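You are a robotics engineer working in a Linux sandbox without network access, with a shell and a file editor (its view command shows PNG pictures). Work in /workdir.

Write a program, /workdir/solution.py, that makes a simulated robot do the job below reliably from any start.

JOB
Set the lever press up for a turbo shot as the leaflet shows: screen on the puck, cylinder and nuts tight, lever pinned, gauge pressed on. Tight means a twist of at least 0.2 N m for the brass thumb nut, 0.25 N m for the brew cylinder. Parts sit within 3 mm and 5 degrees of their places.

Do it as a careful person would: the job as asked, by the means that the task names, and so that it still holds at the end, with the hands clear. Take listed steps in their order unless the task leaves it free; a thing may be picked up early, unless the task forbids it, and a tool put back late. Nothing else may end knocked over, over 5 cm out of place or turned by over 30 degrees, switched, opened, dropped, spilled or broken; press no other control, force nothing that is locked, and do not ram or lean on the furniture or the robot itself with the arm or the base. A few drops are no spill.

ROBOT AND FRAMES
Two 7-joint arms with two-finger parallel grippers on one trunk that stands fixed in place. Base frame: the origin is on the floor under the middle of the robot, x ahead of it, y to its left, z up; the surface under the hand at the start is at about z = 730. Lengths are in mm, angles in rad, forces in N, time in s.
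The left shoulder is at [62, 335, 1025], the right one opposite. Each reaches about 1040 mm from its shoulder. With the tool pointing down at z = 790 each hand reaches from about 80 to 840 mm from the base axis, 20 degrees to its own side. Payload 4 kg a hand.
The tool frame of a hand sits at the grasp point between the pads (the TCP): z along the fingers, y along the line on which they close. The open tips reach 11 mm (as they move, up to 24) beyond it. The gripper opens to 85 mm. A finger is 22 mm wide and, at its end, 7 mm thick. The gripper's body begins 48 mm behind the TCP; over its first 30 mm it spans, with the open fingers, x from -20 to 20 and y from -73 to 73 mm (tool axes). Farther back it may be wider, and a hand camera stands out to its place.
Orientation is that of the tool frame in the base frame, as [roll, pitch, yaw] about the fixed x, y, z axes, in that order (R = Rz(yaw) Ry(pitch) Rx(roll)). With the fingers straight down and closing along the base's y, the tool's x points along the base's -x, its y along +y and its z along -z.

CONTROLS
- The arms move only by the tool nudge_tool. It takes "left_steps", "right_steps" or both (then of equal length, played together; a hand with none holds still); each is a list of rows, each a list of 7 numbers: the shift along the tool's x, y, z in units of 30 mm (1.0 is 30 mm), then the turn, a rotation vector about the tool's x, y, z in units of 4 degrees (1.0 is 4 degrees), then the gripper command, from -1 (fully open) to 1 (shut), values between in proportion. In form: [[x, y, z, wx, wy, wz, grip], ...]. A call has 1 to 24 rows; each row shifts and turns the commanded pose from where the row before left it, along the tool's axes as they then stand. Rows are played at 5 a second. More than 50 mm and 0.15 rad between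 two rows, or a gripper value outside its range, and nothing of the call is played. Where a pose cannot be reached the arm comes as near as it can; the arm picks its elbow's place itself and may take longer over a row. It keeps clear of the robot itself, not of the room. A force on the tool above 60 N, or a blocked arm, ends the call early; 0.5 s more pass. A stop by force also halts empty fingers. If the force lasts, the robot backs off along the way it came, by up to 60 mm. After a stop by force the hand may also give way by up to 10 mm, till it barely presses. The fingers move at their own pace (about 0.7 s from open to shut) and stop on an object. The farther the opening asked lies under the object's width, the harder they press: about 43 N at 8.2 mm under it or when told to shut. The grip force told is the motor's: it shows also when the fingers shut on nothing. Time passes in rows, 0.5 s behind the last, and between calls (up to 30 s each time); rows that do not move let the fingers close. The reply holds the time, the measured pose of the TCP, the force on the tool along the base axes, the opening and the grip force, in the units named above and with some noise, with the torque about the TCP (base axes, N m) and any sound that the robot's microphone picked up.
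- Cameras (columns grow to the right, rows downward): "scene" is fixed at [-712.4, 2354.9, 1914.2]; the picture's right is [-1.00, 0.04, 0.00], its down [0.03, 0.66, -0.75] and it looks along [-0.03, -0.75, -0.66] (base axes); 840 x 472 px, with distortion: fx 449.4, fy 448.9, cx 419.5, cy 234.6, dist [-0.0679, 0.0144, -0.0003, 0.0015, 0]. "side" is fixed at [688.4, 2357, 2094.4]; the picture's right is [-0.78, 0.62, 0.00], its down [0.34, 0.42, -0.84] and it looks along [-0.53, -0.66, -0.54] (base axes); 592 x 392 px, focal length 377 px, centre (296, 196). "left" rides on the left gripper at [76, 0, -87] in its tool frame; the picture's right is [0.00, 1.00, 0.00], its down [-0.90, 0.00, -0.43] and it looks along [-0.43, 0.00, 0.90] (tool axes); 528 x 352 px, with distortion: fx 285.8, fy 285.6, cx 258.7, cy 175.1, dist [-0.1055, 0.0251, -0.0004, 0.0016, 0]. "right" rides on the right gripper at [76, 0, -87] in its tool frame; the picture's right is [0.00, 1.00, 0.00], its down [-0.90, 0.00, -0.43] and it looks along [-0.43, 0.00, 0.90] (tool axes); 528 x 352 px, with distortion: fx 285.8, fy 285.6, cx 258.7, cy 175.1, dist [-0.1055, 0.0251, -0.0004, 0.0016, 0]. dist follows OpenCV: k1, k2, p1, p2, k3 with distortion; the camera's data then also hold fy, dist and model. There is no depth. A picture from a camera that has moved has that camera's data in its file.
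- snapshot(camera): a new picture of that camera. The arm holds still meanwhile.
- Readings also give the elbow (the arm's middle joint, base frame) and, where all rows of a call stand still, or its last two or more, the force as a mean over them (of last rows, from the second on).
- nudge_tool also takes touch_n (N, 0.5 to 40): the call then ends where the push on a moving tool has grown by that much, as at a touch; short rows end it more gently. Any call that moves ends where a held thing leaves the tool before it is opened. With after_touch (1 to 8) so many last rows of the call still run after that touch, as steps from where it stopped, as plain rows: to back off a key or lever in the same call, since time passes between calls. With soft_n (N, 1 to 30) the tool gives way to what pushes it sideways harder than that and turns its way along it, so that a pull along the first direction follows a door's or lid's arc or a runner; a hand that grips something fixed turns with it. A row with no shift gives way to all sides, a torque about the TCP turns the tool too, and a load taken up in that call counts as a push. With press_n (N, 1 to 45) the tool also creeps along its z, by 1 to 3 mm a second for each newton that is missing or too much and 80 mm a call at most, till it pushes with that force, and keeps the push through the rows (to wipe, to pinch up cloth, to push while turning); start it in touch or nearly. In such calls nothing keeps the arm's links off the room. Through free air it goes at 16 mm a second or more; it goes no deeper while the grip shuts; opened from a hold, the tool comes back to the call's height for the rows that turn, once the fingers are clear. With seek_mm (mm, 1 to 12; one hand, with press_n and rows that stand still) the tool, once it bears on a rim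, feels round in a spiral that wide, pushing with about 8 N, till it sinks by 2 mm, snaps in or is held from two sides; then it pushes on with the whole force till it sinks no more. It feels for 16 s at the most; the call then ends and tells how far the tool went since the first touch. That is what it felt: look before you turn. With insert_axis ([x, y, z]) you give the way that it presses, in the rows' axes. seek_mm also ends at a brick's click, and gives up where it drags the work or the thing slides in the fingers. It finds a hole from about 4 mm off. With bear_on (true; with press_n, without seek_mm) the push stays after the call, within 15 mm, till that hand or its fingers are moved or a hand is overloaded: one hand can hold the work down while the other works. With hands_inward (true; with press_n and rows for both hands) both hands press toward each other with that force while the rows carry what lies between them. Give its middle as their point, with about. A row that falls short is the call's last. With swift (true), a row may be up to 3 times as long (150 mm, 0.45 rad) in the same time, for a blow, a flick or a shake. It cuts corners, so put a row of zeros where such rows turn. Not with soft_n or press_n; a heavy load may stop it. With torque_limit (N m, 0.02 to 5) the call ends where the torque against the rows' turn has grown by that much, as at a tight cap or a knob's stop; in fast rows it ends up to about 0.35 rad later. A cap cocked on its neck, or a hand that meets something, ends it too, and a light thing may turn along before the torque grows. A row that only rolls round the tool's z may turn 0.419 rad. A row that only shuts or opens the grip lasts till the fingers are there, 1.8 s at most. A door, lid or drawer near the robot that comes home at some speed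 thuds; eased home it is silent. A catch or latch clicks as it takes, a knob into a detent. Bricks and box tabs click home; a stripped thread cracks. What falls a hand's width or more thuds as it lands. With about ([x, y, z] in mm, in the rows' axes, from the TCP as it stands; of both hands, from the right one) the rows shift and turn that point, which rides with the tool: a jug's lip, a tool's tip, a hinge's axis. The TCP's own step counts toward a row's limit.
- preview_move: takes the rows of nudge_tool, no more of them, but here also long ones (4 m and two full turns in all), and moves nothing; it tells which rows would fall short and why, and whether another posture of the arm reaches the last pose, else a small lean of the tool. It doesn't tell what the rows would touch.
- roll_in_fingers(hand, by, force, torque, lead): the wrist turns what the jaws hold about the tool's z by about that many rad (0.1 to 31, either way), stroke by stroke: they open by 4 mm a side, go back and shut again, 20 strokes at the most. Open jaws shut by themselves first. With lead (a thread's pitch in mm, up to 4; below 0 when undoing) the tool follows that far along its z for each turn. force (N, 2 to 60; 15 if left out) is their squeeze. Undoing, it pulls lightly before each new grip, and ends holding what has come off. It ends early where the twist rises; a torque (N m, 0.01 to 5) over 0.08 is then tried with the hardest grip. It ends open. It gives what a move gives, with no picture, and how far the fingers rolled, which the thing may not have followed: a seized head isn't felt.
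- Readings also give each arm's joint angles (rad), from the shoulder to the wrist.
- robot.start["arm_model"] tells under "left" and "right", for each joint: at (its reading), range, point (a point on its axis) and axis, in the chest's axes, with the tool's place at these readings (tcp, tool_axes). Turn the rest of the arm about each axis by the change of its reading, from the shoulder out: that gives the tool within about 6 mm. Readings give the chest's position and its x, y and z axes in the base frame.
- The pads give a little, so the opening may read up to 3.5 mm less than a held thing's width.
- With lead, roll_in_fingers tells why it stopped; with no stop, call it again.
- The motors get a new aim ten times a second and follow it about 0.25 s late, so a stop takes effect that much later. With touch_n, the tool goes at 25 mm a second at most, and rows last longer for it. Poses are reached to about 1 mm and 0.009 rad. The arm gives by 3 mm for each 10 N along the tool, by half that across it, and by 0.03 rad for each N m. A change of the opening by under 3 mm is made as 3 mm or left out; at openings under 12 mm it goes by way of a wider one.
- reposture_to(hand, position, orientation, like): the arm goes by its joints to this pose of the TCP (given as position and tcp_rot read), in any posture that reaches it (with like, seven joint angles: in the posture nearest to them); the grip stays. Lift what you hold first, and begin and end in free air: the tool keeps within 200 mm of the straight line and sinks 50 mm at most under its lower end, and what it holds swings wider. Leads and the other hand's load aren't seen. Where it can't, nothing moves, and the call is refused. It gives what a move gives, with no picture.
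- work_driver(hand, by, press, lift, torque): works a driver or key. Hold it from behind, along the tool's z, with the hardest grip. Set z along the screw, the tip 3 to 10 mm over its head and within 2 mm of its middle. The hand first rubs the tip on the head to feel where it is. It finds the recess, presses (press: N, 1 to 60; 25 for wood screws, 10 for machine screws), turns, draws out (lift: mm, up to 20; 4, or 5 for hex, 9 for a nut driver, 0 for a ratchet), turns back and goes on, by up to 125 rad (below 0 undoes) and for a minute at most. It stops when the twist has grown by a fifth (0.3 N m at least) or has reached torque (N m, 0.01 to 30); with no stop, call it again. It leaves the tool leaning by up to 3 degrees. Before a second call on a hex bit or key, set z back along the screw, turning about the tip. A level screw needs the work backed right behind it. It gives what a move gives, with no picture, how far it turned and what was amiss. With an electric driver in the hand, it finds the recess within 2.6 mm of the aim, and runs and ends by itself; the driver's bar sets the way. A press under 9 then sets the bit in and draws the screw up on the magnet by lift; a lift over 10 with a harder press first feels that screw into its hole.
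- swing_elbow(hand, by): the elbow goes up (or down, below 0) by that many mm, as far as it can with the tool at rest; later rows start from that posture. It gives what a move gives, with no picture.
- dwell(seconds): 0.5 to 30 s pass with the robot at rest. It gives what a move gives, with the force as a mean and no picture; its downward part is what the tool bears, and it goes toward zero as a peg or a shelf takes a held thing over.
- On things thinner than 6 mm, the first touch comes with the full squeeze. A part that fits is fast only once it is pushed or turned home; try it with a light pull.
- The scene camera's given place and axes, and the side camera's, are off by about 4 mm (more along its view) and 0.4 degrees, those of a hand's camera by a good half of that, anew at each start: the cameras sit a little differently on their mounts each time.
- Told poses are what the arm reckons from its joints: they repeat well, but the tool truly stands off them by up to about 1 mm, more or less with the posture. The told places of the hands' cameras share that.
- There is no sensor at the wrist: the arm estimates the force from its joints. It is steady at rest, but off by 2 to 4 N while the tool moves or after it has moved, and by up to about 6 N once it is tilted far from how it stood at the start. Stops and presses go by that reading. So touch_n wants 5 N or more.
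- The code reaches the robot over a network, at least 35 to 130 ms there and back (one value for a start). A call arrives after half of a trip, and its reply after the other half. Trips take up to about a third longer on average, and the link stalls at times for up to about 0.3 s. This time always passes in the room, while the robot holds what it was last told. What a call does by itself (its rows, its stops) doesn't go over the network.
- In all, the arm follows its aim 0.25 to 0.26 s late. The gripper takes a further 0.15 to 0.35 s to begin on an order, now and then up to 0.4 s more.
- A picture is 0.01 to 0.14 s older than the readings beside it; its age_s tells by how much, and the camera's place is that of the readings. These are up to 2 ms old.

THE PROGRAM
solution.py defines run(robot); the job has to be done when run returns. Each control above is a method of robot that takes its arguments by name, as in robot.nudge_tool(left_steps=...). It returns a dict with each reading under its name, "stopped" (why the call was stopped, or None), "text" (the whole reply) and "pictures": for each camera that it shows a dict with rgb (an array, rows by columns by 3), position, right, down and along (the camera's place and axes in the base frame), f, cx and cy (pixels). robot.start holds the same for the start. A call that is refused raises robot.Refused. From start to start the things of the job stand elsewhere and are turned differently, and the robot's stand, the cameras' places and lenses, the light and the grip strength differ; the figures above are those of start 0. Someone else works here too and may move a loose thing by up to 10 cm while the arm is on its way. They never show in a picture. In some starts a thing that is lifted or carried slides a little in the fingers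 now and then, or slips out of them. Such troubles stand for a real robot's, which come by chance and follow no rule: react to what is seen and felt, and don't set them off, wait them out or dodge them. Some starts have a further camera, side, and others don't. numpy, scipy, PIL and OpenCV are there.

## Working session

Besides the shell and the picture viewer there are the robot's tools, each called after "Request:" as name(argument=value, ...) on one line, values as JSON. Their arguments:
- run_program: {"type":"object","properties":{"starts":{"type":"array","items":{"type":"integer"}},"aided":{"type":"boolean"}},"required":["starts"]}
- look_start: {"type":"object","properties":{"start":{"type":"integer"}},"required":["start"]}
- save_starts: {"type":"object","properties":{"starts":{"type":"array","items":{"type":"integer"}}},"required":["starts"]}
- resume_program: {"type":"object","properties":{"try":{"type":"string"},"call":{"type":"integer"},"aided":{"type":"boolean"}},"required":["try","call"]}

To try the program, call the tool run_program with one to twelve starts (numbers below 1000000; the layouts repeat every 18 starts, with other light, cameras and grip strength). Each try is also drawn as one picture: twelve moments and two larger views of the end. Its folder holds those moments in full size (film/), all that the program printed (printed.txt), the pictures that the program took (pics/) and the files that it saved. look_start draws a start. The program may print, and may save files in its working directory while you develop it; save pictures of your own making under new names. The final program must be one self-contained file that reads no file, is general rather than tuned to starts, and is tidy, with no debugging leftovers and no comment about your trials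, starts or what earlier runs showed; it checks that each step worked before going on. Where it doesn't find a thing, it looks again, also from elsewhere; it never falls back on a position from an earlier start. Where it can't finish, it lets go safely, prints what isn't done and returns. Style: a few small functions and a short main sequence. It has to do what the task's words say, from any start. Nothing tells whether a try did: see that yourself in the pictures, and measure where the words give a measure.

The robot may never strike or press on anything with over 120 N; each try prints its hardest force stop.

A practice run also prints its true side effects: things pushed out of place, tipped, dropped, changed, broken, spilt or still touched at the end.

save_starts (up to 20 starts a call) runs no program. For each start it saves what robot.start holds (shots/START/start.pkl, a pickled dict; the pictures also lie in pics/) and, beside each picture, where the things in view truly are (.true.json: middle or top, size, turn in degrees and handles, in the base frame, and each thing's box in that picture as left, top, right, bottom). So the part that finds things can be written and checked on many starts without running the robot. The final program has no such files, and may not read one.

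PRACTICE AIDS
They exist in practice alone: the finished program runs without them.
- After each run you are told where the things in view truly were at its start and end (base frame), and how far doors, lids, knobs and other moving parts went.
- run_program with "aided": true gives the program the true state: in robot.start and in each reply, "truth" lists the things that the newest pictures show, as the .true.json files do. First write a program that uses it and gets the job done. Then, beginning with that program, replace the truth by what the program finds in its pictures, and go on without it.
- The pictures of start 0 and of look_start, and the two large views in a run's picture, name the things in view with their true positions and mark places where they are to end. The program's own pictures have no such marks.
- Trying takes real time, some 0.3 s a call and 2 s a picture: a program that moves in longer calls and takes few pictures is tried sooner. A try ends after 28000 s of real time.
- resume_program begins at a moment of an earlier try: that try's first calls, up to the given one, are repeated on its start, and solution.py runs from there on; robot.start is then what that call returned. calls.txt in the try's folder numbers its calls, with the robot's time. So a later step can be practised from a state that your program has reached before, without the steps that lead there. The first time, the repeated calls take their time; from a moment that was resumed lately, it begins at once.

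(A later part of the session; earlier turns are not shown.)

```bash
cd /workdir; cat src/d_hand.py src/e_cell.py src/f_grasps.py
```

```text
# ---------------------------------------------------------------- the arms

DOWN, DOWNWARD = ry(180), np.array([0, 0, -1.0])
TABLE_Z = 730


class Trouble(Exception):
    """A step did not work out."""


class NoWay(Trouble):
    """A move could not be planned; nothing has moved."""


def tip(width):
    """How far the fingertips reach beyond the TCP."""
    return np.interp(width, [0, 15, 30, 45, 58, 72, 85], [23.9, 24.2, 23.5, 21.7, 19.2, 15.4, 10.6])


def fingers(width):
    end, y, solids = tip(width), width / 2, []
    for k in SIDES:
        solids += [block("hand", (-11, 11), sorted((k * y, k * (y + 7))), (end - 38, end)),
                   block("hand", (-8, 8), sorted((k * (y + 7), k * (y + 14))), (end - 38, end - 4)),
                   block("hand", (-19.5, 19.5), sorted((k * (y + 2), k * (y + 31))), (end - 62, end - 35))]
    return solids


WRIST = [block("hand", (-21, 21), (-73, 73), (-95, -48)), disc("hand", 42, -150, -88),
         block("hand", (-59, -30), (-18, 18), (-124, -78)), block("hand", (30, 102), (-18, 18), (-138, -76)),
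         block("hand", (33, 77), (-52, 52), (-164, -136)), disc("hand", 52, -350, -150)]
WRIST_POINTS = np.vstack([solid.skin(10 if solid.lo > -200 else 20)[0] for solid in WRIST])


@functools.cache
def finger_points(width):
    return np.vstack([solid.skin(5)[0] for solid in fingers(width)])


def hand_points(width):
    return np.vstack([finger_points(round(width * 2) / 2), WRIST_POINTS])


def signed_angle(a, b, axis):
    return np.arctan2(np.cross(a, b) @ axis, a @ b)


class Hand:
    """One arm: its readings, the pose it was last sent to, and what it holds."""

    def __init__(self, robot, side):
        self.robot, self.side, self.sign = robot, side, 1 if side == "left" else -1
        self.reading = robot.start
        model = robot.start["arm_model"][side]
        joints = np.array(model["point"])
        self.shoulder = np.array([*joints[0, :2], joints[1, 2]]) + robot.start["chest position"]
        self.links = np.linalg.norm(np.diff([*joints[1::2], model["tcp"]], axis=0), axis=1)
        self.aim, self.width = self.pose, 85.0
        self.load = self.hold = self.grasp = None
        self.sounds = ""
        self.mount, self.wood = MOUNT, None
        self.home = at(420, 560 * self.sign, 1080) @ rz(180) @ DOWN
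        self.neighbour = self.bones(self.home) * [1, -1, 1]

    def __getitem__(self, name):
        return np.array(self.reading[f"{self.side}_{name}"])

    @property
    def pose(self):
        pose = at(*self["position"])
        pose[:3, :3] = Rotation.from_euler("xyz", self["tcp_rot"]).as_matrix()
        return pose

    def points(self, width=None):
        """The hand's surface in the tool's frame: with its load, which may slide, or empty and opened to a width."""
        load = [apply(at(z=slid) @ self.hold, self.load.points) for slid in (0, 15) if self.load and width is None]
        width = max(float(self["opening"]), self.width) if width is None else width
        return np.vstack([hand_points(width), *load])

    def posture(self, pose):
        """The wrist's distance from the shoulder, and the elbow-up joint angles for a tool pose."""
        upper, fore, last = self.links
        wrist = pose[:3, 3] - last * pose[:3, 2] - self.shoulder
        span = np.linalg.norm(wrist)
        d = np.clip(span, abs(upper - fore) + 1, upper + fore - 1)
        turn = np.arctan2(wrist[1], wrist[0])
        lift = np.arccos(wrist[2] / span) - np.arccos((upper**2 + d**2 - fore**2) / (2 * upper * d))
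        bend = np.pi - np.arccos((upper**2 + fore**2 - d**2) / (2 * upper * fore))
        arm = spun([0, 0, turn]) @ spun([0, lift + bend, 0])
        hinge = unit(np.cross(arm[:3, 2], pose[:3, 2]))
        return span, np.array([-self.sign * turn, lift, 0, bend,
                               self.sign * signed_angle(arm[:3, 1], hinge, arm[:3, 2]),
                               np.arccos(np.clip(arm[:3, 2] @ pose[:3, 2], -1, 1)),
                               self.sign * signed_angle(-hinge, pose[:3, 1], pose[:3, 2])])

    def joints(self, q):
        """The frames of the elbow, the wrist and the tool at these joint angles."""
        upper, fore, last = self.links
        elbow = at(*self.shoulder) @ spun([0, 0, -self.sign * q[0]]) @ spun([0, q[1], 0]) @ at(z=upper)
        wrist = elbow @ spun([0, q[3], 0]) @ at(z=fore) @ spun([0, 0, self.sign * q[4]]) @ spun([0, q[5], 0])
        return elbow, wrist, wrist @ spun([0, 0, self.sign * q[6] + np.pi]) @ at(z=last)

    def bones(self, pose):
        """Points along the arm, from the shoulder to near the gripper."""
        elbow, wrist, tool = self.joints(self.posture(pose)[1])
        corners = self.shoulder, elbow[:3, 3], wrist[:3, 3], (tool @ at(z=-200))[:3, 3]
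        return np.vstack([np.linspace(a, b, 7) for a, b in itertools.pairwise(corners)])

    def ease(self, pose):
        """How comfortably the arm reaches a pose: 1 or more is easy, below 0 is out of reach."""
        span, q = self.posture(pose)
        wrist = pose[:3, 3] - np.outer([self.links[2], 200, 100], pose[:3, 2])
        return min((722 - span) / 40, (span - 246) / 30, (1.98 - q[5]) / 0.2, (q[5] - 0.08) / 0.15,
                   (2.95 - abs(q[6])) / 0.5, (2.2 - abs(q[4])) / 0.4, (2.4 - abs(q[0])) / 0.4,
                   (nearest(wrist, self.neighbour) - 140) / 60,
                   (wrist[0, 0] - 40 - 0.4 * max(-self.sign * wrist[0, 1] - 100, 0)) / 60)

    def call(self, control, **arguments):
        try:
            self.reading = getattr(self.robot, control)(**arguments)
        except self.robot.Refused as refusal:
            self.aim = self.pose
            raise Trouble(f"the {self.side} arm refused a move ({refusal})") from None
        self.sounds += self.reading.get("heard") or ""
        return self.reading["stopped"]

    def track_load(self):
        self.load.pose = self.pose @ self.hold
        if self["opening"] < 3 or "left the tool" in (self.reading["stopped"] or ""):
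            part, self.load = self.load, None
            part.over = part.pose[:2, 3]
            part.lose()
            raise Trouble(f"the {part.kind} slipped out of the fingers")

    def follow(self, poses, widths=None, **options):
        """Sends the tool through the poses, a row each; returns why it was stopped, or None."""
        steps = list(zip(poses, widths or [self.width] * len(poses)))
        for first in range(0, len(steps), 24):
            rows = []
            for pose, self.width in steps[first:first + 24]:
                step, self.aim = inv(self.aim) @ pose, pose
                row = [*step[:3, 3] / 30, *np.degrees(rotvec(step)) / 4, 1 - 2 * self.width / 85]
                rows.append(np.round(row, 6).tolist())
            stopped = self.call("nudge_tool", **{f"{self.side}_steps": rows}, **options)
            led = stopped or "press_n" in options or gap(self.aim, self.pose)[0] > 12
            self.aim = between(self.aim, self.pose, 1 if led else 0.5)
            if self.load:
                self.track_load()
            if led:
                return stopped
        return None

    def slide(self, goal, pace=25, **options):
        return self.follow(line(self.aim, goal, pace), **options)

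    def grip(self, width):
        self.follow([self.aim], [width])
        return float(self["opening"])

    def press(self, direction, force, **options):
        """Pushes along a direction of the base frame."""
        axis = self.aim[:3, :3].T @ direction
        return self.follow([self.aim] * 3, press_n=force, insert_axis=axis.tolist(), **options)

    def reposture(self, pose):
        self.call("reposture_to", hand=self.side, position=pose[:3, 3].tolist(),
                  orientation=Rotation.from_matrix(pose[:3, :3]).as_euler("xyz").tolist(),
                  like=self.posture(pose)[1].tolist())
        self.aim = self.pose

    def route(self, a, b, pace):
        """Poses from a to b: on the straight line if the arm can follow that, or else as its joints swing."""
        poses = line(a, b, pace)
        angles = np.array([self.posture(pose)[1] for pose in [a] + poses])
        if (np.abs(np.diff(angles, axis=0)).max() < 0.5
                and min(map(self.ease, poses)) >= min(self.ease(a), self.ease(b), 0.3) - 0.02):
            return poses
        for count in itertools.count(len(poses), 2):
            poses = [a] + [self.joints(q)[2] for q in np.linspace(angles[0], angles[-1], count + 1)[1:-1]] + [b]
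            if all(len(line(*pair, pace)) == 1 for pair in itertools.pairwise(poses)):
                return poses[1:]


def line(a, b, pace):
    """Poses from a to b, at most pace mm and 8 degrees apart."""
    count = int(max(np.divide(gap(a, b), (pace, 8)))) + 1
    return [between(a, b, (i + 1) / count) for i in range(count)]


# ---------------------------------------------------------------- moving among the parts

KINDS = ("board base bridge cylinder basket scale portafilter lever pillar pillar screen piston gauge nut nut pin "
         "glass leaflet").split()
OVER_LOOSE_PARTS, OVER_SEAT, HOVER = 875, 36, 50


def find_corners(ends, heights, reachable, free):
    """Corners of a free way between two poses: direct, over one of these heights, or by random steps from both."""
    if free(*ends):
        return ends
    random, trees = np.random.default_rng(0), [[[end]] for end in ends]
    for count in range(1200):
        own, others = trees[count % 2], trees[1 - count % 2]
        if count < 2 * len(heights):
            path = own[0]
            corner = raised(path[0], max(heights[count // 2] - path[0][2, 3], 0))
        else:
            path, size = own[random.integers(len(own))], random.uniform(0.2, 1.5)
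            corner = at(*size * random.normal((0, 0, 50), 50)) @ path[-1] @ spun(size * random.normal(0, (0.15, 0.15, 0.4)))
        if reachable(corner) and free(path[-1], corner):
            own.append(path + [corner])
            for other in sorted(others, key=lambda other: sum(gap(other[-1], corner)) - other[-1][2, 3])[:2]:
                if free(corner, other[-1]):
                    return shortened((own[-1] + other[::-1])[::-1 if count % 2 else 1], free)
    return None


def shortened(corners, free):
    """The same way without the corners that it can do without."""
    if len(corners) <= 2:
        return corners
    furthest = next((i for i in range(len(corners) - 1, 1, -1) if free(corners[0], corners[i])), 1)
    return corners[:1] + shortened(corners[furthest:], free)


class Cell:
    """The robot's two hands and all that is known of the things around them."""

    def __init__(self, robot):
        self.hands = [Hand(robot, "left"), Hand(robot, "right")]
        self.parts = [Part(kind) for kind in KINDS]
        self["base"].seat = np.eye(4)
        self.random = np.random.default_rng(0)

    def __getitem__(self, kind):
        return next(part for part in self.parts if part.kind == kind)

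    def other(self, hand):
        return self.hands[hand is self.hands[0]]

    def things(self, *but):
        return [part for part in self.parts if part.pose is not None and part not in but]

    def loose(self):
        """The parts that are known to lie about."""
        held = [hand.load for hand in self.hands]
        return [part for part in self.things(*held) if part.seat is None and part.kind not in FIXTURES]

    def press(self):
        """The base and the parts that sit on it."""
        return [part for part in self.parts if part.seat is not None]

    def move_press(self, pose):
        for part in self.press():
            part.pose = pose @ part.seat

    def clearance(self, hand, poses, width=None, ignore=(), enough=25.0, alone=False):
        """The room left around the hand at these poses: as it is now, or empty and opened to a width."""
        own = hand.points(width)
        points = np.vstack([apply(pose, own) for pose in poses])
        room = min(points[:, 2].min() - TABLE_Z, enough)
        other = self.other(hand)
        near = apply(inv(other.pose), points)
        near = near[np.hypot(near[:, 0], near[:, 1]) < 140]
        if len(near) and not alone:
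            room = min(room, distance(WRIST + fingers(float(other["opening"])), near).min() - 3)
        for part in self.things(hand.load, *ignore):
            room = min(room, part.clearance(points[points[:, 2] < part.top() + enough], enough))
        return room

    def way(self, hand, goal, pace):
        """Poses that lead to the goal, keep clear of everything, and stay above all loose parts in between."""
        ends, own = (hand.aim, goal), hand.points()
        rooms = np.array([self.clearance(hand, [end]) for end in ends])
        lows = np.array([apply(end, own)[:, 2].min() for end in ends])
        other = self.other(hand).bones(self.other(hand).pose)
        apart = min(140, *(nearest(hand.bones(end), other) - 10 for end in ends))
        if rooms[1] < 0.5 or nearest(hand.bones(goal), other) < 110:
            raise NoWay(f"the {hand.side} hand has no room at its goal")

        def safe(pose):
            away = (pose - ends)[:, :3, 3]
            floor = min(OVER_LOOSE_PARTS, *(lows - 10 + 2 * np.maximum(np.hypot(away[:, 0], away[:, 1]) - 50, 0)))
            away = np.linalg.norm(away, axis=1)
            need = min(15, *np.maximum(rooms - 1.5 + away / 30, np.minimum(rooms - 1.5 + away / 4, 0)))
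            return (apply(pose, own)[:, 2].min() > floor - 1 and nearest(hand.bones(pose), other) > apart
                    and self.clearance(hand, [pose], enough=max(need, 1)) >= need)

        def free(a, b):
            poses = hand.route(a, b, pace / 2)
            return all(safe(pose) for first in (2, 0, 1, 3) for pose in poses[first::4])

        heights = [OVER_LOOSE_PARTS + max(end[2, 3] - low for end, low in zip(ends, lows)) + mm for mm in range(0, 400, 40)]
        corners = find_corners(ends, heights, lambda pose: hand.ease(pose) > min(0.1, *map(hand.ease, ends)), free)
        if corners is None:
            raise NoWay(f"the {hand.side} hand finds no free way")
        return [pose for a, b in itertools.pairwise(corners) for pose in hand.route(a, b, pace) + [b]]

    def travel(self, hand, goal, again=True):
        stopped = hand.follow(self.way(hand, goal, 32 if hand.load else 45))
        if not stopped and gap(hand.pose, goal)[0] > 4 and again:
            self.travel(hand, hand.home, False)
            hand.reposture(hand.home)
            self.travel(hand, goal, False)
        elif stopped or gap(hand.pose, goal)[0] > (200 if goal is hand.home else 5):
            raise Trouble(f"the {hand.side} hand did not arrive ({stopped})")

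    def park(self, hand):
        """Takes the hand out of the way, and its arm back into the plain posture."""
        goal = raised(hand.home, -170) if hand.load else hand.home
        if gap(hand.pose, goal)[0] > 10:
            self.travel(hand, goal)
        if not hand.load and np.abs(hand["joint angles"] - hand.posture(hand.home)[1]).max() > 0.4:
            hand.reposture(hand.home)


# ---------------------------------------------------------------- choosing a hand and a grasp

Grasp = collections.namedtuple("Grasp", "pose width opening cost")
Plan = collections.namedtuple("Plan", "cost hand grasp taken placed")

SPINS = [rz(angle) for angle in range(0, 360, 15)]
ALIKE = {"pillar": SPINS + [at(z=110) @ rx(180) @ spin for spin in SPINS],
         "nut": SPINS + [at(z=14) @ rx(180) @ spin for spin in SPINS],
         "screen": SPINS + [at(z=2) @ rx(180) @ spin for spin in SPINS],
         "glass": SPINS, "basket": SPINS, "cylinder": SPINS, "piston": SPINS,
         "pin": [ry(angle) for angle in range(0, 360, 15)], "lever": [at(), rx(180)]}


def grasps(point, depth, width, turns=(0,), leans=(0,), spare=14, cost=0.0):
    """Grasps with the fingertips some way past a point, leaning about the line on which they close."""
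    return [Grasp(at(*point) @ rz(turn) @ ry(lean) @ DOWN @ at(z=depth - tip(width)),
                  width, min(width + spare, 85), cost + abs(lean) / 60)
            for turn in turns for lean in leans]


LEANS, SLIGHT, STEEP = (0, 15, -15, 30, -30), (0, 8, -8, 16, -16), (45, -45, 60, -60)
ALONG, ACROSS, AROUND = (0, 180), (90, -90), range(0, 360, 15)
GRASPS = {
    "scale": grasps((0, 0, 12), 8, 58, ACROSS, LEANS),
    "glass": grasps((0, 0, 26), 14, 54, leans=LEANS, spare=13),
    "pillar": grasps((0, 0, 96), 18, 21.5, leans=LEANS, spare=16) + grasps((0, 0, 85), 2, 21.5, leans=STEEP, cost=1),
    "bridge": grasps((POST_X, 0, 98), 18, 16, ACROSS, LEANS, spare=16)
    + grasps((POST_X, 0, 70), 4, 16, ACROSS, STEEP, cost=1),
    "nut": grasps((0, 0, 7), 5, 27.5) + grasps((0, 0, 7), 3, 27.5, spare=10, cost=1),
    "portafilter": grasps((0, -68, 31), 16, 21, ACROSS, LEANS) + grasps((0, -68, 31), 5, 21, ACROSS, LEANS, cost=1),
    "basket": grasps((0, 0, 22), 9, 59.3, leans=SLIGHT, spare=12),
    "screen": grasps((0, 0, 1), 4, 49, leans=SLIGHT, spare=12),
    "cylinder": grasps((0, 0, 48), 16, 57.4, leans=SLIGHT, spare=12),
    "piston": grasps((0, 0, 76), 15, 11, spare=16) + grasps((0, 0, 75), 5, 11, leans=(30, -30, *STEEP), cost=0.5),
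    "lever": [grasp for turn, lean, cost in ((180, -30, 0), (180, -15, 0.3), (180, -45, 0.3), (180, 0, 0.8),
                                             (0, 45, 1), (0, 30, 1.3))
              for grasp in grasps((90, 0, 0), 8 - abs(lean) / 8, 21.6, [turn], [lean], cost=cost)],
    "pin": grasps((0, -19.5, 0), 6, 15.6, [90]) + grasps((0, -19.5, 0), 6, 15.6, [-90], cost=0.3),
    "gauge": grasps((0, 0, 16), 9, 39.3, AROUND) + grasps((0, 0, 16), 6, 39.3, AROUND, LEANS[1:], cost=0.5),
}
PINCHES = {
    "scale": [(at(0, y, 7) @ rz(90), 58, False) for y in (0, -15, 15)],
    "glass": [(at(z=24), 54, True)],
    "pillar": [(at(z=z), 21.5, True) for z in (60, 75, 90)],
    "bridge": [(at(POST_X, 0, z) @ rz(turn), width, False) for z in (45, 90) for turn, width in ((0, 12.5), (90, 16))]
    + [(at(60 * k, 0, 6), 21.6, False) for k in SIDES],
    "nut": [(at(z=9), 27.5, True)],
    "portafilter": [(at(0, y, 32) @ ALONG_Y, 21, True) for y in (-68, -85)] + [(at(z=23), 68, True)],
    "basket": [(at(z=21), 59.3, True), (at(z=6), 53.2, True)],
    "screen": [(at(z=1), 49, True)],
    "cylinder": [(at(z=z), 57.4, True) for z in (30, 45)] + [(at(z=6), 69.2, True)],
    "piston": [(at(z=76), 11, True), (at(z=33), 16, True), (at(z=7), 44.6, True)],
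    "lever": [(at(x), 22, False) for x in (65, 90)] + [(at(x) @ ALONG_X, 22, True) for x in (112, 130, 150)],
    "pin": [(at(y=-15) @ ALONG_Y, 15.6, True), (at(), 42, False)],
    "gauge": [(at(z=15), 39.3, True)],
}


def alike(part, *poses):
    """A run of poses for a part, in each of the ways round in which the part looks the same."""
    return [[pose @ turn for pose in poses] for turn in ALIKE.get(part.kind, [at()])]


def awkwardness(hand, poses):
    """How hard a run of tool poses is on the arm, or None if it cannot do them."""
    if max(tilt(pose @ DOWN) for pose in poses) > 100:
        return None
    ease = min(map(hand.ease, poses))
    if ease < 0:
        return None
    rolls = np.array([hand.posture(pose)[1][6] for pose in poses])
    if np.abs(np.diff(rolls)).max() > 2:
        return None
    return 2 * max(1 - ease, 0) + 0.15 * abs(rolls.mean()) + tilt(poses[0] @ DOWN) / 90


def best_run(cell, hand, part, grasp, runs, limit=np.inf):
    """Of several runs of poses for a part, the one that suits this hand and grasp best: its cost and first pose."""
    tools = [[pose @ grasp.pose for pose in (*run, run[0] @ grasp.pose @ at(z=-HOVER) @ inv(grasp.pose))]
             for run in runs]
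    rated = [(awkwardness(hand, poses), i) for i, poses in enumerate(tools)]
    best = limit, None
    for cost, i in sorted(pair for pair in rated if pair[0] is not None):
        if cost >= best[0]:
            break
        room = cell.clearance(hand, tools[i], grasp.opening, ignore=[part], enough=8, alone=True)
        if room > 0.5 and cost + (8 - room) / 3 < best[0]:
            best = cost + (8 - room) / 3, runs[i][0]
    return best


def choose(cell, part, runs, hands, styles):
    """The best way to take a part and bring it through one of these runs of poses, whose first is its place."""
    best = Plan(np.inf, None, None, None, None)
    for grasp, hand in itertools.product(sorted(styles, key=lambda grasp: grasp.cost), hands):
        if grasp.cost < best.cost:
            taking, taken = best_run(cell, hand, part, grasp, alike(part, part.pose), best.cost - grasp.cost)
            if taken is not None:
                placing, placed = best_run(cell, hand, part, grasp, runs, best.cost - grasp.cost - taking)
                if placed is not None:
                    best = Plan(grasp.cost + taking + placing, hand, grasp, taken, placed)
    return best if best.hand else None


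def least_tilted(part, grasp):
    """The attitude nearest to upright in which a part can be put down with this grasp."""
    axis, hand = unit(np.cross(grasp.pose[:3, 2], DOWNWARD)), apply(grasp.pose, hand_points(grasp.opening))
    attitudes = (spun(axis * np.radians(angle)) for angle in np.arange(max(tilt(grasp.pose @ DOWN) - 55, 0), 180, 6))
    return next((pose for pose in attitudes if apply(pose, hand)[:, 2].min() > part.foot(pose) - 1.5), at())


def pinched(part, pinch, style):
    """The grasp across a pinch with this turn about it, lean, depth, shift along the pads and spare opening."""
    (frame, width, is_round), (turn, lean, depth, shift, spare) = pinch, style
    pose = frame @ rz(turn if is_round else 180 * round(turn / 180)) @ ry(lean) @ at(shift, 0, depth - tip(width))
    cost = max(7 - depth, 0) / 4 + abs(shift) / 20 + max(12 - spare, 0) / 6
    cost += width / 60 + np.linalg.norm(frame[:3, 3] - part.middle) / 80
    return Grasp(pose, width, min(width + spare, 85), cost)


def rated(cell, hand, part, taken, grasp):
    """The plan to take a part with this grasp; it costs 100 and more if the hand has no room."""
    tools = [taken @ grasp.pose, taken @ grasp.pose @ at(z=-HOVER)]
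    cost = awkwardness(hand, tools)
    if cost is None:
        return Plan(np.inf, hand, grasp, taken, None)
    (most_upright,) = min(alike(part, at()), key=lambda turn: round((turn[0] @ grasp.pose)[2, 2], 3))
    taken, grasp = taken @ inv(most_upright), grasp._replace(pose=most_upright @ grasp.pose)
    room = cell.clearance(hand, tools, grasp.opening, [part], 8)
    closing = [(grasp.width + 1.5, 0)] + [(grasp.opening - 4, back) for back in (0, 12, 25)]
    around = min(part.clearance(apply(tools[0] @ at(z=-back), hand_points(width)), 1) for width, back in closing)
    clash = max(0.5 - room, 0) + max(-around, 0)
    cost += grasp.cost + (8 - room) / 3 + tilt(grasp.pose @ DOWN) / 90 + min(tilt(least_tilted(part, grasp)) / 5, 2.5)
    return Plan(cost + (100 + 3 * clash) * (clash > 0), hand, grasp, taken, None)


def improvise(cell, part):
    """A plan to take a part however it lies or is held: the best of many random grasps, varied to get better."""
    low, high = np.array([(-400, -400, 1.5, -7, 6), (400, 400, 14, 7, 18)])
    choices = [hand for hand in cell.hands if not hand.load], PINCHES[part.kind], alike(part, part.pose)
    held, random, tried = any(hand.load is part for hand in cell.hands), cell.random, []
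    while len(tried) < 400:
        hand, pinch, (taken,) = (options[random.integers(len(options))] for options in choices)
        grasp = pinched(part, pinch, style := random.uniform(low, high))
        if tilt((at() if held else taken) @ grasp.pose @ DOWN) < random.uniform(10, 90):
            tried.append((rated(cell, hand, part, taken, grasp), taken, pinch, style))
    for _ in range(800):
        plan, taken, pinch, style = sorted(tried, key=lambda entry: entry[0].cost)[random.integers(len(tried)) // 40]
        style = (style + random.uniform() * random.normal(0, (12, 12, 3, 3, 3))).clip(low, high)
        tried.append((rated(cell, plan.hand, part, taken, pinched(part, pinch, style)), taken, pinch, style))
    return min((plan for plan, *_ in tried if plan.cost < 100), key=lambda plan: plan.cost, default=None)


def under_handle(cell, points):
    """Whether the portafilter's handle, once it is in the press, is in the way of a hand above these points."""
    x, y, _ = apply(inv(cell["base"].pose), points).T
    return ((np.abs(x) < 55) & (-185 < y) & (y < 0)).any()


def free_places(cell, hand):
    """Poses on bare stretches of the board into which a hand can put its load, the handiest first."""
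    part, grasp, board = hand.load, hand.grasp._replace(pose=inv(hand.hold)), cell["board"]
    centred = least_tilted(part, grasp) @ at(*-part.middle)
    centred, things = raised(centred, -part.foot(centred)), cell.things(part, board)
    shadow = apply(centred, part.points[::len(part.points) // 100 + 1])
    spots = [board.pose @ at(x, y) for x in range(-375, 376, 30) for y in range(-120, 121, 30)]
    spots.sort(key=lambda spot: np.hypot(spot[0, 3] - 430, spot[1, 3] / 2) + gap(spot, part.frame)[0] / 3)
    for room, spot, turn in itertools.product((32, 14), spots, SPINS[::2]):
        points, place = apply(spot @ turn, shadow), spot @ turn @ centred
        on_board = apply(inv(board.pose), points)
        if ((np.abs(on_board[:, :2]) < (410, 150)).all() and not under_handle(cell, points)
                and distance(board.solids[1:], on_board).min() > room / 2
                and all(thing.clearance(points, room) == room for thing in things)
                and best_run(cell, hand, part, grasp, [[raised(place, 5)]], 60 / room + 1.5)[1] is not None):
            yield place
```

```bash
cd /workdir; cat src/g_view.py src/h_search.py
```

```text
# ---------------------------------------------------------------- pictures

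MOUNT = at(76, 0, -87.5) @ ry(-25.54) @ rz(90)
OPPONENT = np.array([[0.58, 0.58, 0.58], [1, -1, 0], [0.55, 0.55, -1.1]], np.float32)
TONES = np.array([[1 / 3, 1 / 3, 1 / 3], [1, -1, 0], [0, 1, -1]], np.float32)
PAINTS = {"wood": ((-0.1, 0, 0), (0.3, 0.025, 0.04)), "black": ((-1, -0.11, -0.24), (0.28, 0.05, 0.09)),
          "red": ((-0.45, 0.56, -0.15), (0.3, 0.12, 0.1)), "walnut": ((-0.8, 0.22, 0.08), (0.25, 0.06, 0.09)),
          "rest": ((-0.45, 0.16, 0.12), (0.3, 0.06, 0.08)), "brass": ((-0.3, 0.08, 0.55), (0.4, 0.08, 0.17)),
          "orange": ((-0.2, 0.19, 0.33), (0.2, 0.05, 0.1)), "coffee": ((-0.7, 0.39, 0.55), (0.2, 0.06, 0.17)),
          "grey": ((0, -0.15, -0.26), (0.3, 0.03, 0.05)), "pale": ((0.3, -0.13, -0.24), (0.22, 0.025, 0.04)),
          "steel": ((0.05, -0.13, -0.24), (0.35, 0.03, 0.05)), "glass": ((0.05, -0.09, -0.17), (0.12, 0.04, 0.06)),
          "paper": ((0.3, -0.11, -0.2), (0.12, 0.03, 0.05))}


def sample(image, pixels):
    """The image's values at these places; zero outside of it."""
    flat = pixels.reshape(-1, pixels.shape[-2], 2).astype(np.float32)
    return cv2.remap(image, flat, None, cv2.INTER_LINEAR).reshape(*pixels.shape[:-1], *image.shape[2:])


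def commonest(tones, guess, widths):
    """The typical tone among those that are near a guess."""
    for _ in range(3):
        near = tones[(np.abs(tones - guess) < widths).all(axis=1)]
        guess = np.median(near, axis=0) if len(near) > len(tones) / 50 else guess
    return guess


class View:
    """A picture of a hand's camera, and how that hand stood."""

    def __init__(self, hand, picture):
        self.hand, self.picture = hand, picture
        self.tool, self.gripper = hand.pose, fingers(float(hand["opening"]))
        self.size = np.array(picture["rgb"].shape[1::-1])

    def image(self):
        return cv2.GaussianBlur(self.picture["rgb"].astype(np.float32), (0, 0), 0.6) @ OPPONENT.T

    @property
    def tones(self):
        """Each pixel's brightness and two colour ratios, as logarithms."""
        return np.log(cv2.GaussianBlur(self.picture["rgb"].astype(np.float32), (0, 0), 0.7) + 10) @ TONES.T

    def paints(self):
        """For each paint, how well each pixel (0 to 255) suits it; colours are measured against the board's."""
        tones = self.tones
        wood = commonest(tones[::3, ::3].reshape(-1, 3), self.hand.wood, (0.35, 0.03, 0.05))
        odds = {paint: np.exp(-0.5 * np.square((tones - wood - mean) / widths) @ np.ones(3, np.float32))
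                for paint, (mean, widths) in zip(PAINTS, np.array(list(PAINTS.values()), np.float32))}
        return {paint: (255 * own / (own + odds["wood"] * (paint != "wood") + 0.03)).astype(np.uint8)
                for paint, own in odds.items()}

    @property
    def camera(self):
        return self.tool @ self.hand.mount

    def project(self, points):
        lens = self.picture
        k1, k2, p1, p2, k3 = map(float, lens["dist"])
        seen = apply(inv(self.camera).astype(points.dtype), points)
        depth = np.maximum(seen[..., 2], 1)
        x, y = (seen[..., 0] / depth).clip(-2, 2), (seen[..., 1] / depth).clip(-2, 2)
        r = x * x + y * y
        gain = 1 + r * (k1 + r * (k2 + r * k3))
        return np.stack([lens["f"] * (x * gain + 2 * p1 * x * y + p2 * (r + 2 * x * x)) + lens["cx"],
                         lens["fy"] * (y * gain + p1 * (r + 2 * y * y) + 2 * p2 * x * y) + lens["cy"]], axis=-1)

    def shows(self, points, things):
        """Which points lie in the picture and are not hidden by the gripper or these things."""
        pixels, eye = self.project(points), self.camera[:3, 3]
        seen = ((pixels > 4) & (pixels < self.size - 5)).all(axis=1)
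        low = seen & (pixels[:, 1] > 170)
        if low.any() and self.gripper:
            seen[low] = ~hidden(self.gripper, apply(inv(self.tool), points[low]), self.hand.mount[:3, 3])
        for thing in things:
            if seen.any():
                seen[seen] = ~thing.hides(points[seen], eye)
        return seen

    def open_pixels(self):
        """An image that is 1 where the gripper is not in the way."""
        mask = np.ones(self.size[::-1], np.float32)
        for solid in self.gripper:
            corners = self.project(apply(self.tool, solid.skin(3)[0])).astype(np.int32)
            cv2.fillConvexPoly(mask, cv2.convexHull(corners), 0)
        return cv2.erode(mask, np.ones((7, 7)))

    def outline(self, parts, things):
        """The parts' visible edge points, and the edges' unit normals in the picture."""
        points, tangents = map(np.vstack, zip(*(part.outline(self.camera[:3, 3]) for part in parts)))
        seen = self.shows(points, things)
        points, tangents = points[seen], tangents[seen]
        along = unit(self.project(points + 0.2 * tangents) - self.project(points))
        return points, along[:, ::-1] * [-1, 1]

    def patches(self, parts, things):
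        """For each paint, some visible points of the parts that have it, and how much it counts."""
        points, paints = map(np.concatenate, zip(*(part.patches(self.camera[:3, 3]) for part in parts)))
        for paint in np.unique(paints):
            own = points[paints == paint]
            step = len(own) // 60 + 1
            own = own[::step][self.shows(own[::step], things)]
            if len(own):
                yield paint, own, np.sqrt(len(own) * step)

    def edges(self):
        """Each pixel's edge normal with its angle doubled, about 1 long on a clear edge."""
        gx, gy = (cv2.Sobel(self.image, -1, *order) / 8 for order in ((1, 0), (0, 1)))
        xx, yy, xy = (gx * gx).sum(axis=2), (gy * gy).sum(axis=2), (gx * gy).sum(axis=2)
        strongest = cv2.dilate(xx + yy, np.ones((3, 3))) + (1.5 + 0.008 * self.image[..., 0]) ** 2
        return np.dstack([xx - yy, 2 * xy]) / strongest[..., None]

    @functools.lru_cache(48)
    def edge_map(self, blur):
        return cv2.GaussianBlur(self.edges, (0, 0), blur) * float(np.hypot(1, blur / 1.2)) if blur else self.edges

    def edges_near(self, pixels, normals, reach):
        """How far along each normal the picture has an edge, and how sure that is."""
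        steps = np.arange(-reach - 1, reach + 1.1, 0.5)
        across = pixels[:, None] + normals[:, None] * steps[:, None]
        along = normals[:, None, ::-1] * [1, -1]
        profile = sum(sample(self.image, (across + k * along).clip(0, self.size - 1)) for k in (-1, 0, 1)) / 3
        slope = np.linalg.norm(profile[:, 2:] - profile[:, :-2], axis=2)
        before, here, after, steps = slope[:, :-2], slope[:, 1:-1], slope[:, 2:], steps[2:-2]
        merit = ((here > before) & (here >= after)) * np.minimum(here, 25) * np.exp(-(steps / reach) ** 2 * 1.4)
        best = np.arange(len(merit)), merit.argmax(axis=1)
        bend = np.minimum(before[best] - 2 * here[best] + after[best], -1e-6)
        offset = steps[best[1]] + (0.25 * (before[best] - after[best]) / bend).clip(-0.5, 0.5)
        return offset, (merit[best] > 0) * ((here[best] - 3) / 10).clip(0, 1)


# ---------------------------------------------------------------- fitting the shapes to pictures

def motions(frame, steps):
    """Rigid motions from rows of shifts (mm) and turns (degrees) along a frame's axes."""
    moves = np.tile(np.eye(4), (len(steps), 1, 1))
    moves[:, :3, :3] = Rotation.from_rotvec(steps[:, 3:], degrees=True).as_matrix()
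    moves[:, :3, 3] = steps[:, :3]
    return frame @ moves @ inv(frame)


def moved(moves, points):
    return points @ moves[:, :3, :3].transpose(0, 2, 1) + moves[:, None, :3, 3]


def fit_edges(parts, views, frame, spread, things=(), step=np.zeros(6), reaches=(3, 2, 2)):
    """Moves the parts as one onto the nearest edges; spread is how free they are along the frame's axes."""
    starts, spread = [inv(motions(frame, step[None])[0]) @ part.pose for part in parts], np.array(spread, float)
    for reach in reaches:
        trials = motions(frame, step + 0.01 * np.eye(6)) @ inv(motions(frame, step[None]))
        slopes, offsets, weights = [np.zeros((0, 6))], [[]], [[]]
        for view in views:
            points, normals = view.outline(parts, [*parts, *things])
            if len(points):
                pixels = view.project(points)
                offset, weight = view.edges_near(pixels, normals, reach)
                slopes.append(((view.project(moved(trials, points)) - pixels) * normals).sum(axis=2).T / 0.01)
                offsets.append(offset)
                weights.append(weight)
        slope, offset, weight = map(np.concatenate, (slopes, offsets, weights))
        change = np.zeros(6)
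        for _ in range(6):
            trusted = slope.T * weight / (1 + ((offset - slope @ change) / (0.25 * reach)) ** 2) / 2
            change = np.linalg.solve(trusted @ slope + np.diag(spread**-2), trusted @ offset - step / spread**2)
        step = step + change
        for part, start in zip(parts, starts):
            part.pose = motions(frame, step[None])[0] @ start
    return step


def doubled(directions):
    """Directions in a plane with their angles doubled, so that opposite ones are the same."""
    x, y = directions[..., 0], directions[..., 1]
    return np.stack([x * x - y * y, 2 * x * y], axis=-1).astype(np.float32)


def blend(edges, paints):
    return np.sqrt(np.maximum(edges, 0.01) * (0.1 + 0.9 * paints))


def likeness(parts, views, things=(), moves=np.eye(4)[None], blur=0):
    """How well the pictures show the parts' edges and paints (0 to 1), after each of these moves."""
    edges, paints, counts, moves = np.zeros(len(moves)), np.zeros(len(moves)), [10, 1], moves.astype(np.float32)
    for view in views:
        points, normals = view.outline(parts, [*parts, *things])
        if len(points):
            step = len(points) // 250 + 1
            found = sample(view.edge_map(blur), view.project(moved(moves, points[::step].astype(np.float32))))
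            edges += step * found.reshape(len(moves), -1) @ doubled(normals[::step]).ravel()
            counts[0] += len(points)
            for paint, points, weight in view.patches(parts, [*parts, *things]):
                found = sample(view.paints[paint], view.project(moved(moves, points.astype(np.float32))))
                paints += weight * found.mean(axis=1) / 255
                counts[1] += weight
    return blend(edges / counts[0], paints / counts[1])


def fit(parts, views, frame, spread, things=(), blurs=(3, 3, 2, 1.5, 1)):
    """Finds the parts near where they are thought to be, by trying many moves and then fitting the edges."""
    random, spread = np.random.default_rng(0), np.array(spread, float)
    starts, best, scatter = [part.pose for part in parts], np.zeros(6), np.diag(spread**2)
    for blur in blurs:
        steps = np.vstack([best, random.multivariate_normal(best, scatter, 250)])
        moves = motions(frame, steps)
        merit = likeness(parts, views, things, moves @ inv(moves[0]), blur)
        order = np.argsort(0.004 * ((steps / spread) ** 2).sum(axis=1) - merit)
        best, near = steps[order[0]], steps[order[:20]] - steps[order[0]]
        scatter = 0.7 * near.T @ near / len(near)
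        for part, start in zip(parts, starts):
            part.pose = moves[order[0]] @ start
    return fit_edges(parts, views, frame, spread, things, best)


# ---------------------------------------------------------------- searching for the parts

CELL, LAYER, BOARD_Z = 3, 5, 740
FALLEN = {"scale": [rx(180)], "glass": [rx(95), rx(180)], "pillar": [rx(90)], "nut": [rx(90)], "screen": [],
          "bridge": [rx(80), rx(-80), rx(110), rx(-110)], "portafilter": [ry(90), ry(-90), ry(180)],
          "basket": [rx(82), rx(180)], "cylinder": [rx(97), rx(180)], "piston": [rx(98)], "lever": [rx(90)],
          "pin": [rx(90)], "gauge": [rx(40), rx(90), rx(180)]}
LEANING = {"bridge": [rx(10), rx(-10)], "scale": [rx(10), rx(-10), ry(18), ry(-18)], "pin": [rx(-15), rx(15)],
           "lever": [rx(25), rx(-25), ry(6), ry(-6)], "portafilter": [rx(8), rx(-8)], "gauge": [rx(22), rx(48)],
           "nut": [rx(30)]}
PRESS_SEEN, SLIDE_SEEN = 0.3, 0.11
SURE = collections.defaultdict(lambda: 0.58, portafilter=0.47, pin=0.42, glass=0.45, leaflet=0.4, board=0.5)


class Scan:
    """What some views show on level planes over a stretch of the table, averaged over the views."""

    def __init__(self, views, low, high, supports=(TABLE_Z, BOARD_Z, BOARD_Z + 9)):
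        self.views, self.low, self.supports = views, np.array(low, float), supports
        self.grid = np.stack(np.meshgrid(*(np.arange(a, b, CELL, np.float32) for a, b in zip(low, high)),
                                         indexing="ij"), axis=-1)
        self.layers, self.masks = {}, [view.open_pixels() for view in views]

    def layer(self, level):
        """The edge directions and the paints (up to 100) on the plane at this level."""
        if level not in self.layers:
            points = np.dstack([self.grid, np.full(self.grid.shape[:2], level * LAYER, np.float32)])
            sums, count = collections.defaultdict(int), 0.3
            for view, mask in zip(self.views, self.masks):
                pixels = view.project(points)
                seen = sample(mask, pixels)
                turn = doubled(unit(np.gradient(pixels, axis=0)))
                edges = sample(view.edge_map(1.6), pixels) * seen[..., None]
                sums["cos"] += 100 * (edges[..., 0] * turn[..., 0] + edges[..., 1] * turn[..., 1])
                sums["sin"] += 100 * (edges[..., 0] * turn[..., 1] - edges[..., 1] * turn[..., 0])
                for paint, image in view.paints.items():
                    sums[paint] += sample(image, pixels) * (seen * np.float32(100 / 255))
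                count += seen
            self.layers[level] = {name: (total / count).clip(-127, 127).astype(np.int8) for name, total in sums.items()}
        return self.layers[level]

    def total(self, points, names, weights):
        """The weighted sum of what shows at these points, with the points shifted to each cell."""
        terms = collections.defaultdict(float)
        for cell, name, weight in zip(np.rint(points / [CELL, CELL, LAYER]).astype(int).tolist(), names, weights):
            terms[(*cell, name)] += weight
        total = np.zeros(self.grid.shape[:2], np.float32)
        for (i, j, level, name), weight in terms.items():
            if abs(i) < total.shape[0] and abs(j) < total.shape[1]:
                here, there = ((slice(max(-k * i, 0), total.shape[0] - max(k * i, 0)),
                                slice(max(-k * j, 0), total.shape[1] - max(k * j, 0))) for k in (1, -1))
                total[here] += self.layer(level)[name][there] * np.float32(weight / 100)
        return total

    def free(self, parts):
        """Which cells have neither the leaflet nor a loose one of these parts over them."""
        free = np.ones(self.grid.shape[:2], np.uint8)
        for part in parts:
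            if part.seat is None and part.kind != "board":
                cells = np.rint((apply(part.pose, part.points)[:, :2] - self.low) / CELL).astype(int)
                free[tuple(cells[((cells >= 0) & (cells < free.shape)).all(axis=1)].T)] = 0
        return cv2.erode(free, np.ones((3, 3)))

    def guesses(self, part, attitude, support, free):
        """The likeliest poses of a part that rests in this attitude at this height, with their merit."""
        centred = attitude @ at(*-part.middle)
        part.pose = resting = raised(centred, support - part.foot(centred))
        eye = np.array([0, 0, 3000.0])
        rims, tangents = part.outline(eye)
        seen = np.flatnonzero(~part.hides(rims, eye) & (np.abs(tangents[:, 2]) < 0.7))
        rims, tangents = (values[seen[::len(seen) // 70 + 1]] for values in (rims, tangents))
        patches, paints = part.patches(eye)
        seen = np.flatnonzero(~part.hides(patches, eye))
        groups = [own[::len(own) // 30 + 1] for paint in np.unique(paints[seen]) for own in [seen[paints[seen] == paint]]]
        turns = 1 if AXES.get(part.kind) == 2 and tilt(attitude) % 180 < 1 else int(np.clip(part.size / 4, 12, 72))
        for turn in map(rz, np.arange(turns) * 360 / turns):
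            normals = -doubled(unit(apply(turn, tangents)[:, :2])) / len(rims)
            edges = self.total(np.tile(apply(turn, rims), (2, 1)), ["cos"] * len(rims) + ["sin"] * len(rims),
                               normals.T.ravel())
            roots = sum(len(own) * np.sqrt(self.total(apply(turn, patches[own]), paints[own], [1 / len(own)] * len(own)))
                        for own in groups)
            merit = blend(edges, (roots / sum(map(len, groups))) ** 2) * free
            for _ in range(8 if turns == 1 else 2):
                i, j = np.unravel_index(merit.argmax(), merit.shape)
                yield float(merit[i, j]), at(*self.grid[i, j]) @ turn @ resting
                merit[max(i - 5, 0):i + 6, max(j - 5, 0):j + 6] = 0


def on_uneven_ground(part, things):
    """Whether the board's edge, a rest or another thing lies under the part, so that it may lean."""
    flat = apply(part.pose, part.points) * [1, 1, 0]
    for thing in things:
        if thing.kind == "board" and np.ptp(np.sign(thing.solids[0].distance(
                apply(inv(thing.pose), flat + [0, 0, BOARD_Z - 5])) - [[-3], [3]])):
            return True
        if thing.clearance(flat + [0, 0, BOARD_Z + 7], 4) < 2.5:
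            return True
    return False


def has_room(part, things):
    """Whether no other thing is in the part's place; the board faces the robot, and so does the leaflet behind it."""
    points = apply(part.pose, part.points[::len(part.points) // 80 + 1])
    if part.kind in ("board", "leaflet"):
        return part.pose[0, 1] > 0.7 and all((inv(thing.pose) @ part.pose)[1, 3] > 170
                                             for thing in things if thing.kind == "board")
    return not any((distance(thing.solids, apply(inv(thing.pose), points)) < 1).mean() > 0.15 for thing in things
                   if thing.kind != "board" and gap(part.frame, thing.frame)[0] < (part.size + thing.size) / 2)


def lies_at_rest(part, things):
    """Whether the part neither floats nor sinks into something."""
    points = apply(part.pose, part.points)
    room = min([points[:, 2].min() - TABLE_Z] + [thing.clearance(points, 6) for thing in things])
    return (part.kind in FIXTURES or -6.5 < room < 4.5) and has_room(part, things)


def settle(part, views, things, mm, leaning=False):
    """Fits a loose part to the views, level unless they clearly show it leaning; returns its likeness."""
    views = [view for view in views if view.shows(apply(part.pose, part.points[::7]), []).mean() > 0.1]
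    start, best, leaning = part.pose, (0, part.pose), leaning or part.leans
    uneven = part.kind not in FIXTURES and on_uneven_ground(part, things)
    if not leaning:
        up = np.abs(part.pose[2, :3]) > 0.8
        spread = part.play(mm) * np.r_[np.where(up, (2 if uneven else 0.6) / mm, 1), np.where(up, 1, 1e-4)]
        fit([part], views, part.frame, spread, things)
        merit = likeness([part], views, things)[0]
        part.pose = raised(part.pose, 0 if uneven else start[2, 3] - part.pose[2, 3])
        best = (merit, part.pose) if lies_at_rest(part, things) else best
    if uneven or leaning or tilt(start) > 20:
        fit([part], views, part.frame, part.play(min(mm, 3.5)), things)
        merit = likeness([part], views, things)[0]
        leans = np.linalg.norm(part.pose[2, :3] - best[1][2, :3]) * part.size > 9 or part.kind == "nut"
        if (leaning or not best[0] or leans and merit > best[0] + 0.025) and lies_at_rest(part, things):
            best = merit, part.pose
    part.pose = best[1]
    return best[0]


def read_needle(gauge, views):
    """Turns the gauge's pose about its axis so that the red needle is where the leaflet has it."""
    angles = np.arange(0, 360, 2)
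    rays = np.array([apply(gauge.pose @ rz(angle), np.c_[4:12, np.zeros(8), np.full(8, 22)]) for angle in angles])
    redness = sum(sample(view.image[..., 1].copy(), view.project(rays)).sum(axis=1)
                  for view in views if view.shows(rays[:, -1], []).all())
    gauge.pose = gauge.pose @ rz(angles[np.argmax(redness)] - NEEDLE)


def matches(scan, kind, attitudes, things, leaning=False, tries=6):
    """The likeness and the pose of the best matches for a kind of part, where no other thing is."""
    part, tried, found, free = Part(kind), [], [], scan.free(things)
    supports = {"leaflet": [TABLE_Z], "board": [BOARD_Z], "base": [BOARD_Z]}.get(kind, scan.supports)
    guesses = [guess for attitude in attitudes for z in supports for guess in scan.guesses(part, attitude, z, free)]
    for merit, pose in sorted(guesses, key=lambda guess: -guess[0]):
        if len(tried) == tries or merit < max(0.2, 0.8 * tried[0][0] if found else 0):
            break
        part.pose = pose
        frame = part.frame
        if any(gap(frame, old)[0] < 8 and gap(frame, old)[1] < 35 for _, old in tried) or not has_room(part, things):
            continue
        if on_uneven_ground(part, things) or not leaning and lies_at_rest(part, things):
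            tried.append((merit, frame))
            merit = settle(part, scan.views, things, 3.5, leaning)
            found += [(merit - 0.02 * leaning, part.pose)] if merit else []
    return found


def odd_matches(scan, kind, things):
    """Matches for a part that has fallen over or leans on something."""
    return matches(scan, kind, FALLEN[kind], things) + matches(scan, kind, LEANING.get(kind, [rx(20)]), things, True)


def ranked(found):
    return sorted(found, key=lambda match: -match[0]) + [(0, None)]


def find(scan, parts, things):
    """Gives poses to those of the parts that the scan shows: first the plain cases, then the others."""
    for thorough in (False, True):
        for part in parts:
            if part.pose is None:
                known = [thing for thing in things if thing.pose is not None]
                found = matches(scan, part.kind, [at()], known)
                if thorough and ranked(found)[0][0] < SURE[part.kind] and part.kind not in FIXTURES:
                    found += odd_matches(scan, part.kind, known)
                part.hints, (merit, pose) = [pose for _, pose in ranked(found)[:-1]], ranked(found)[0]
                if merit > SURE[part.kind] * (0.8 if thorough or part.kind in FIXTURES else 1):
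                    part.pose = pose
                    if part.kind == "gauge":
                        read_needle(part, scan.views)


def identify(scan, kind, things):
    """The likeness and the pose of the best match for a kind of part, in whatever attitude."""
    found = matches(scan, kind, [at()], things) + odd_matches(scan, kind, things)
    roll = ry if kind in ("portafilter", "scale") else rx
    for angle in range(25, 180 if AXES.get(kind) == 2 or kind == "lever" else 340, 22):
        found += matches(scan, kind, [roll(angle)], things, True, 1)
    return ranked(found)[0]
```

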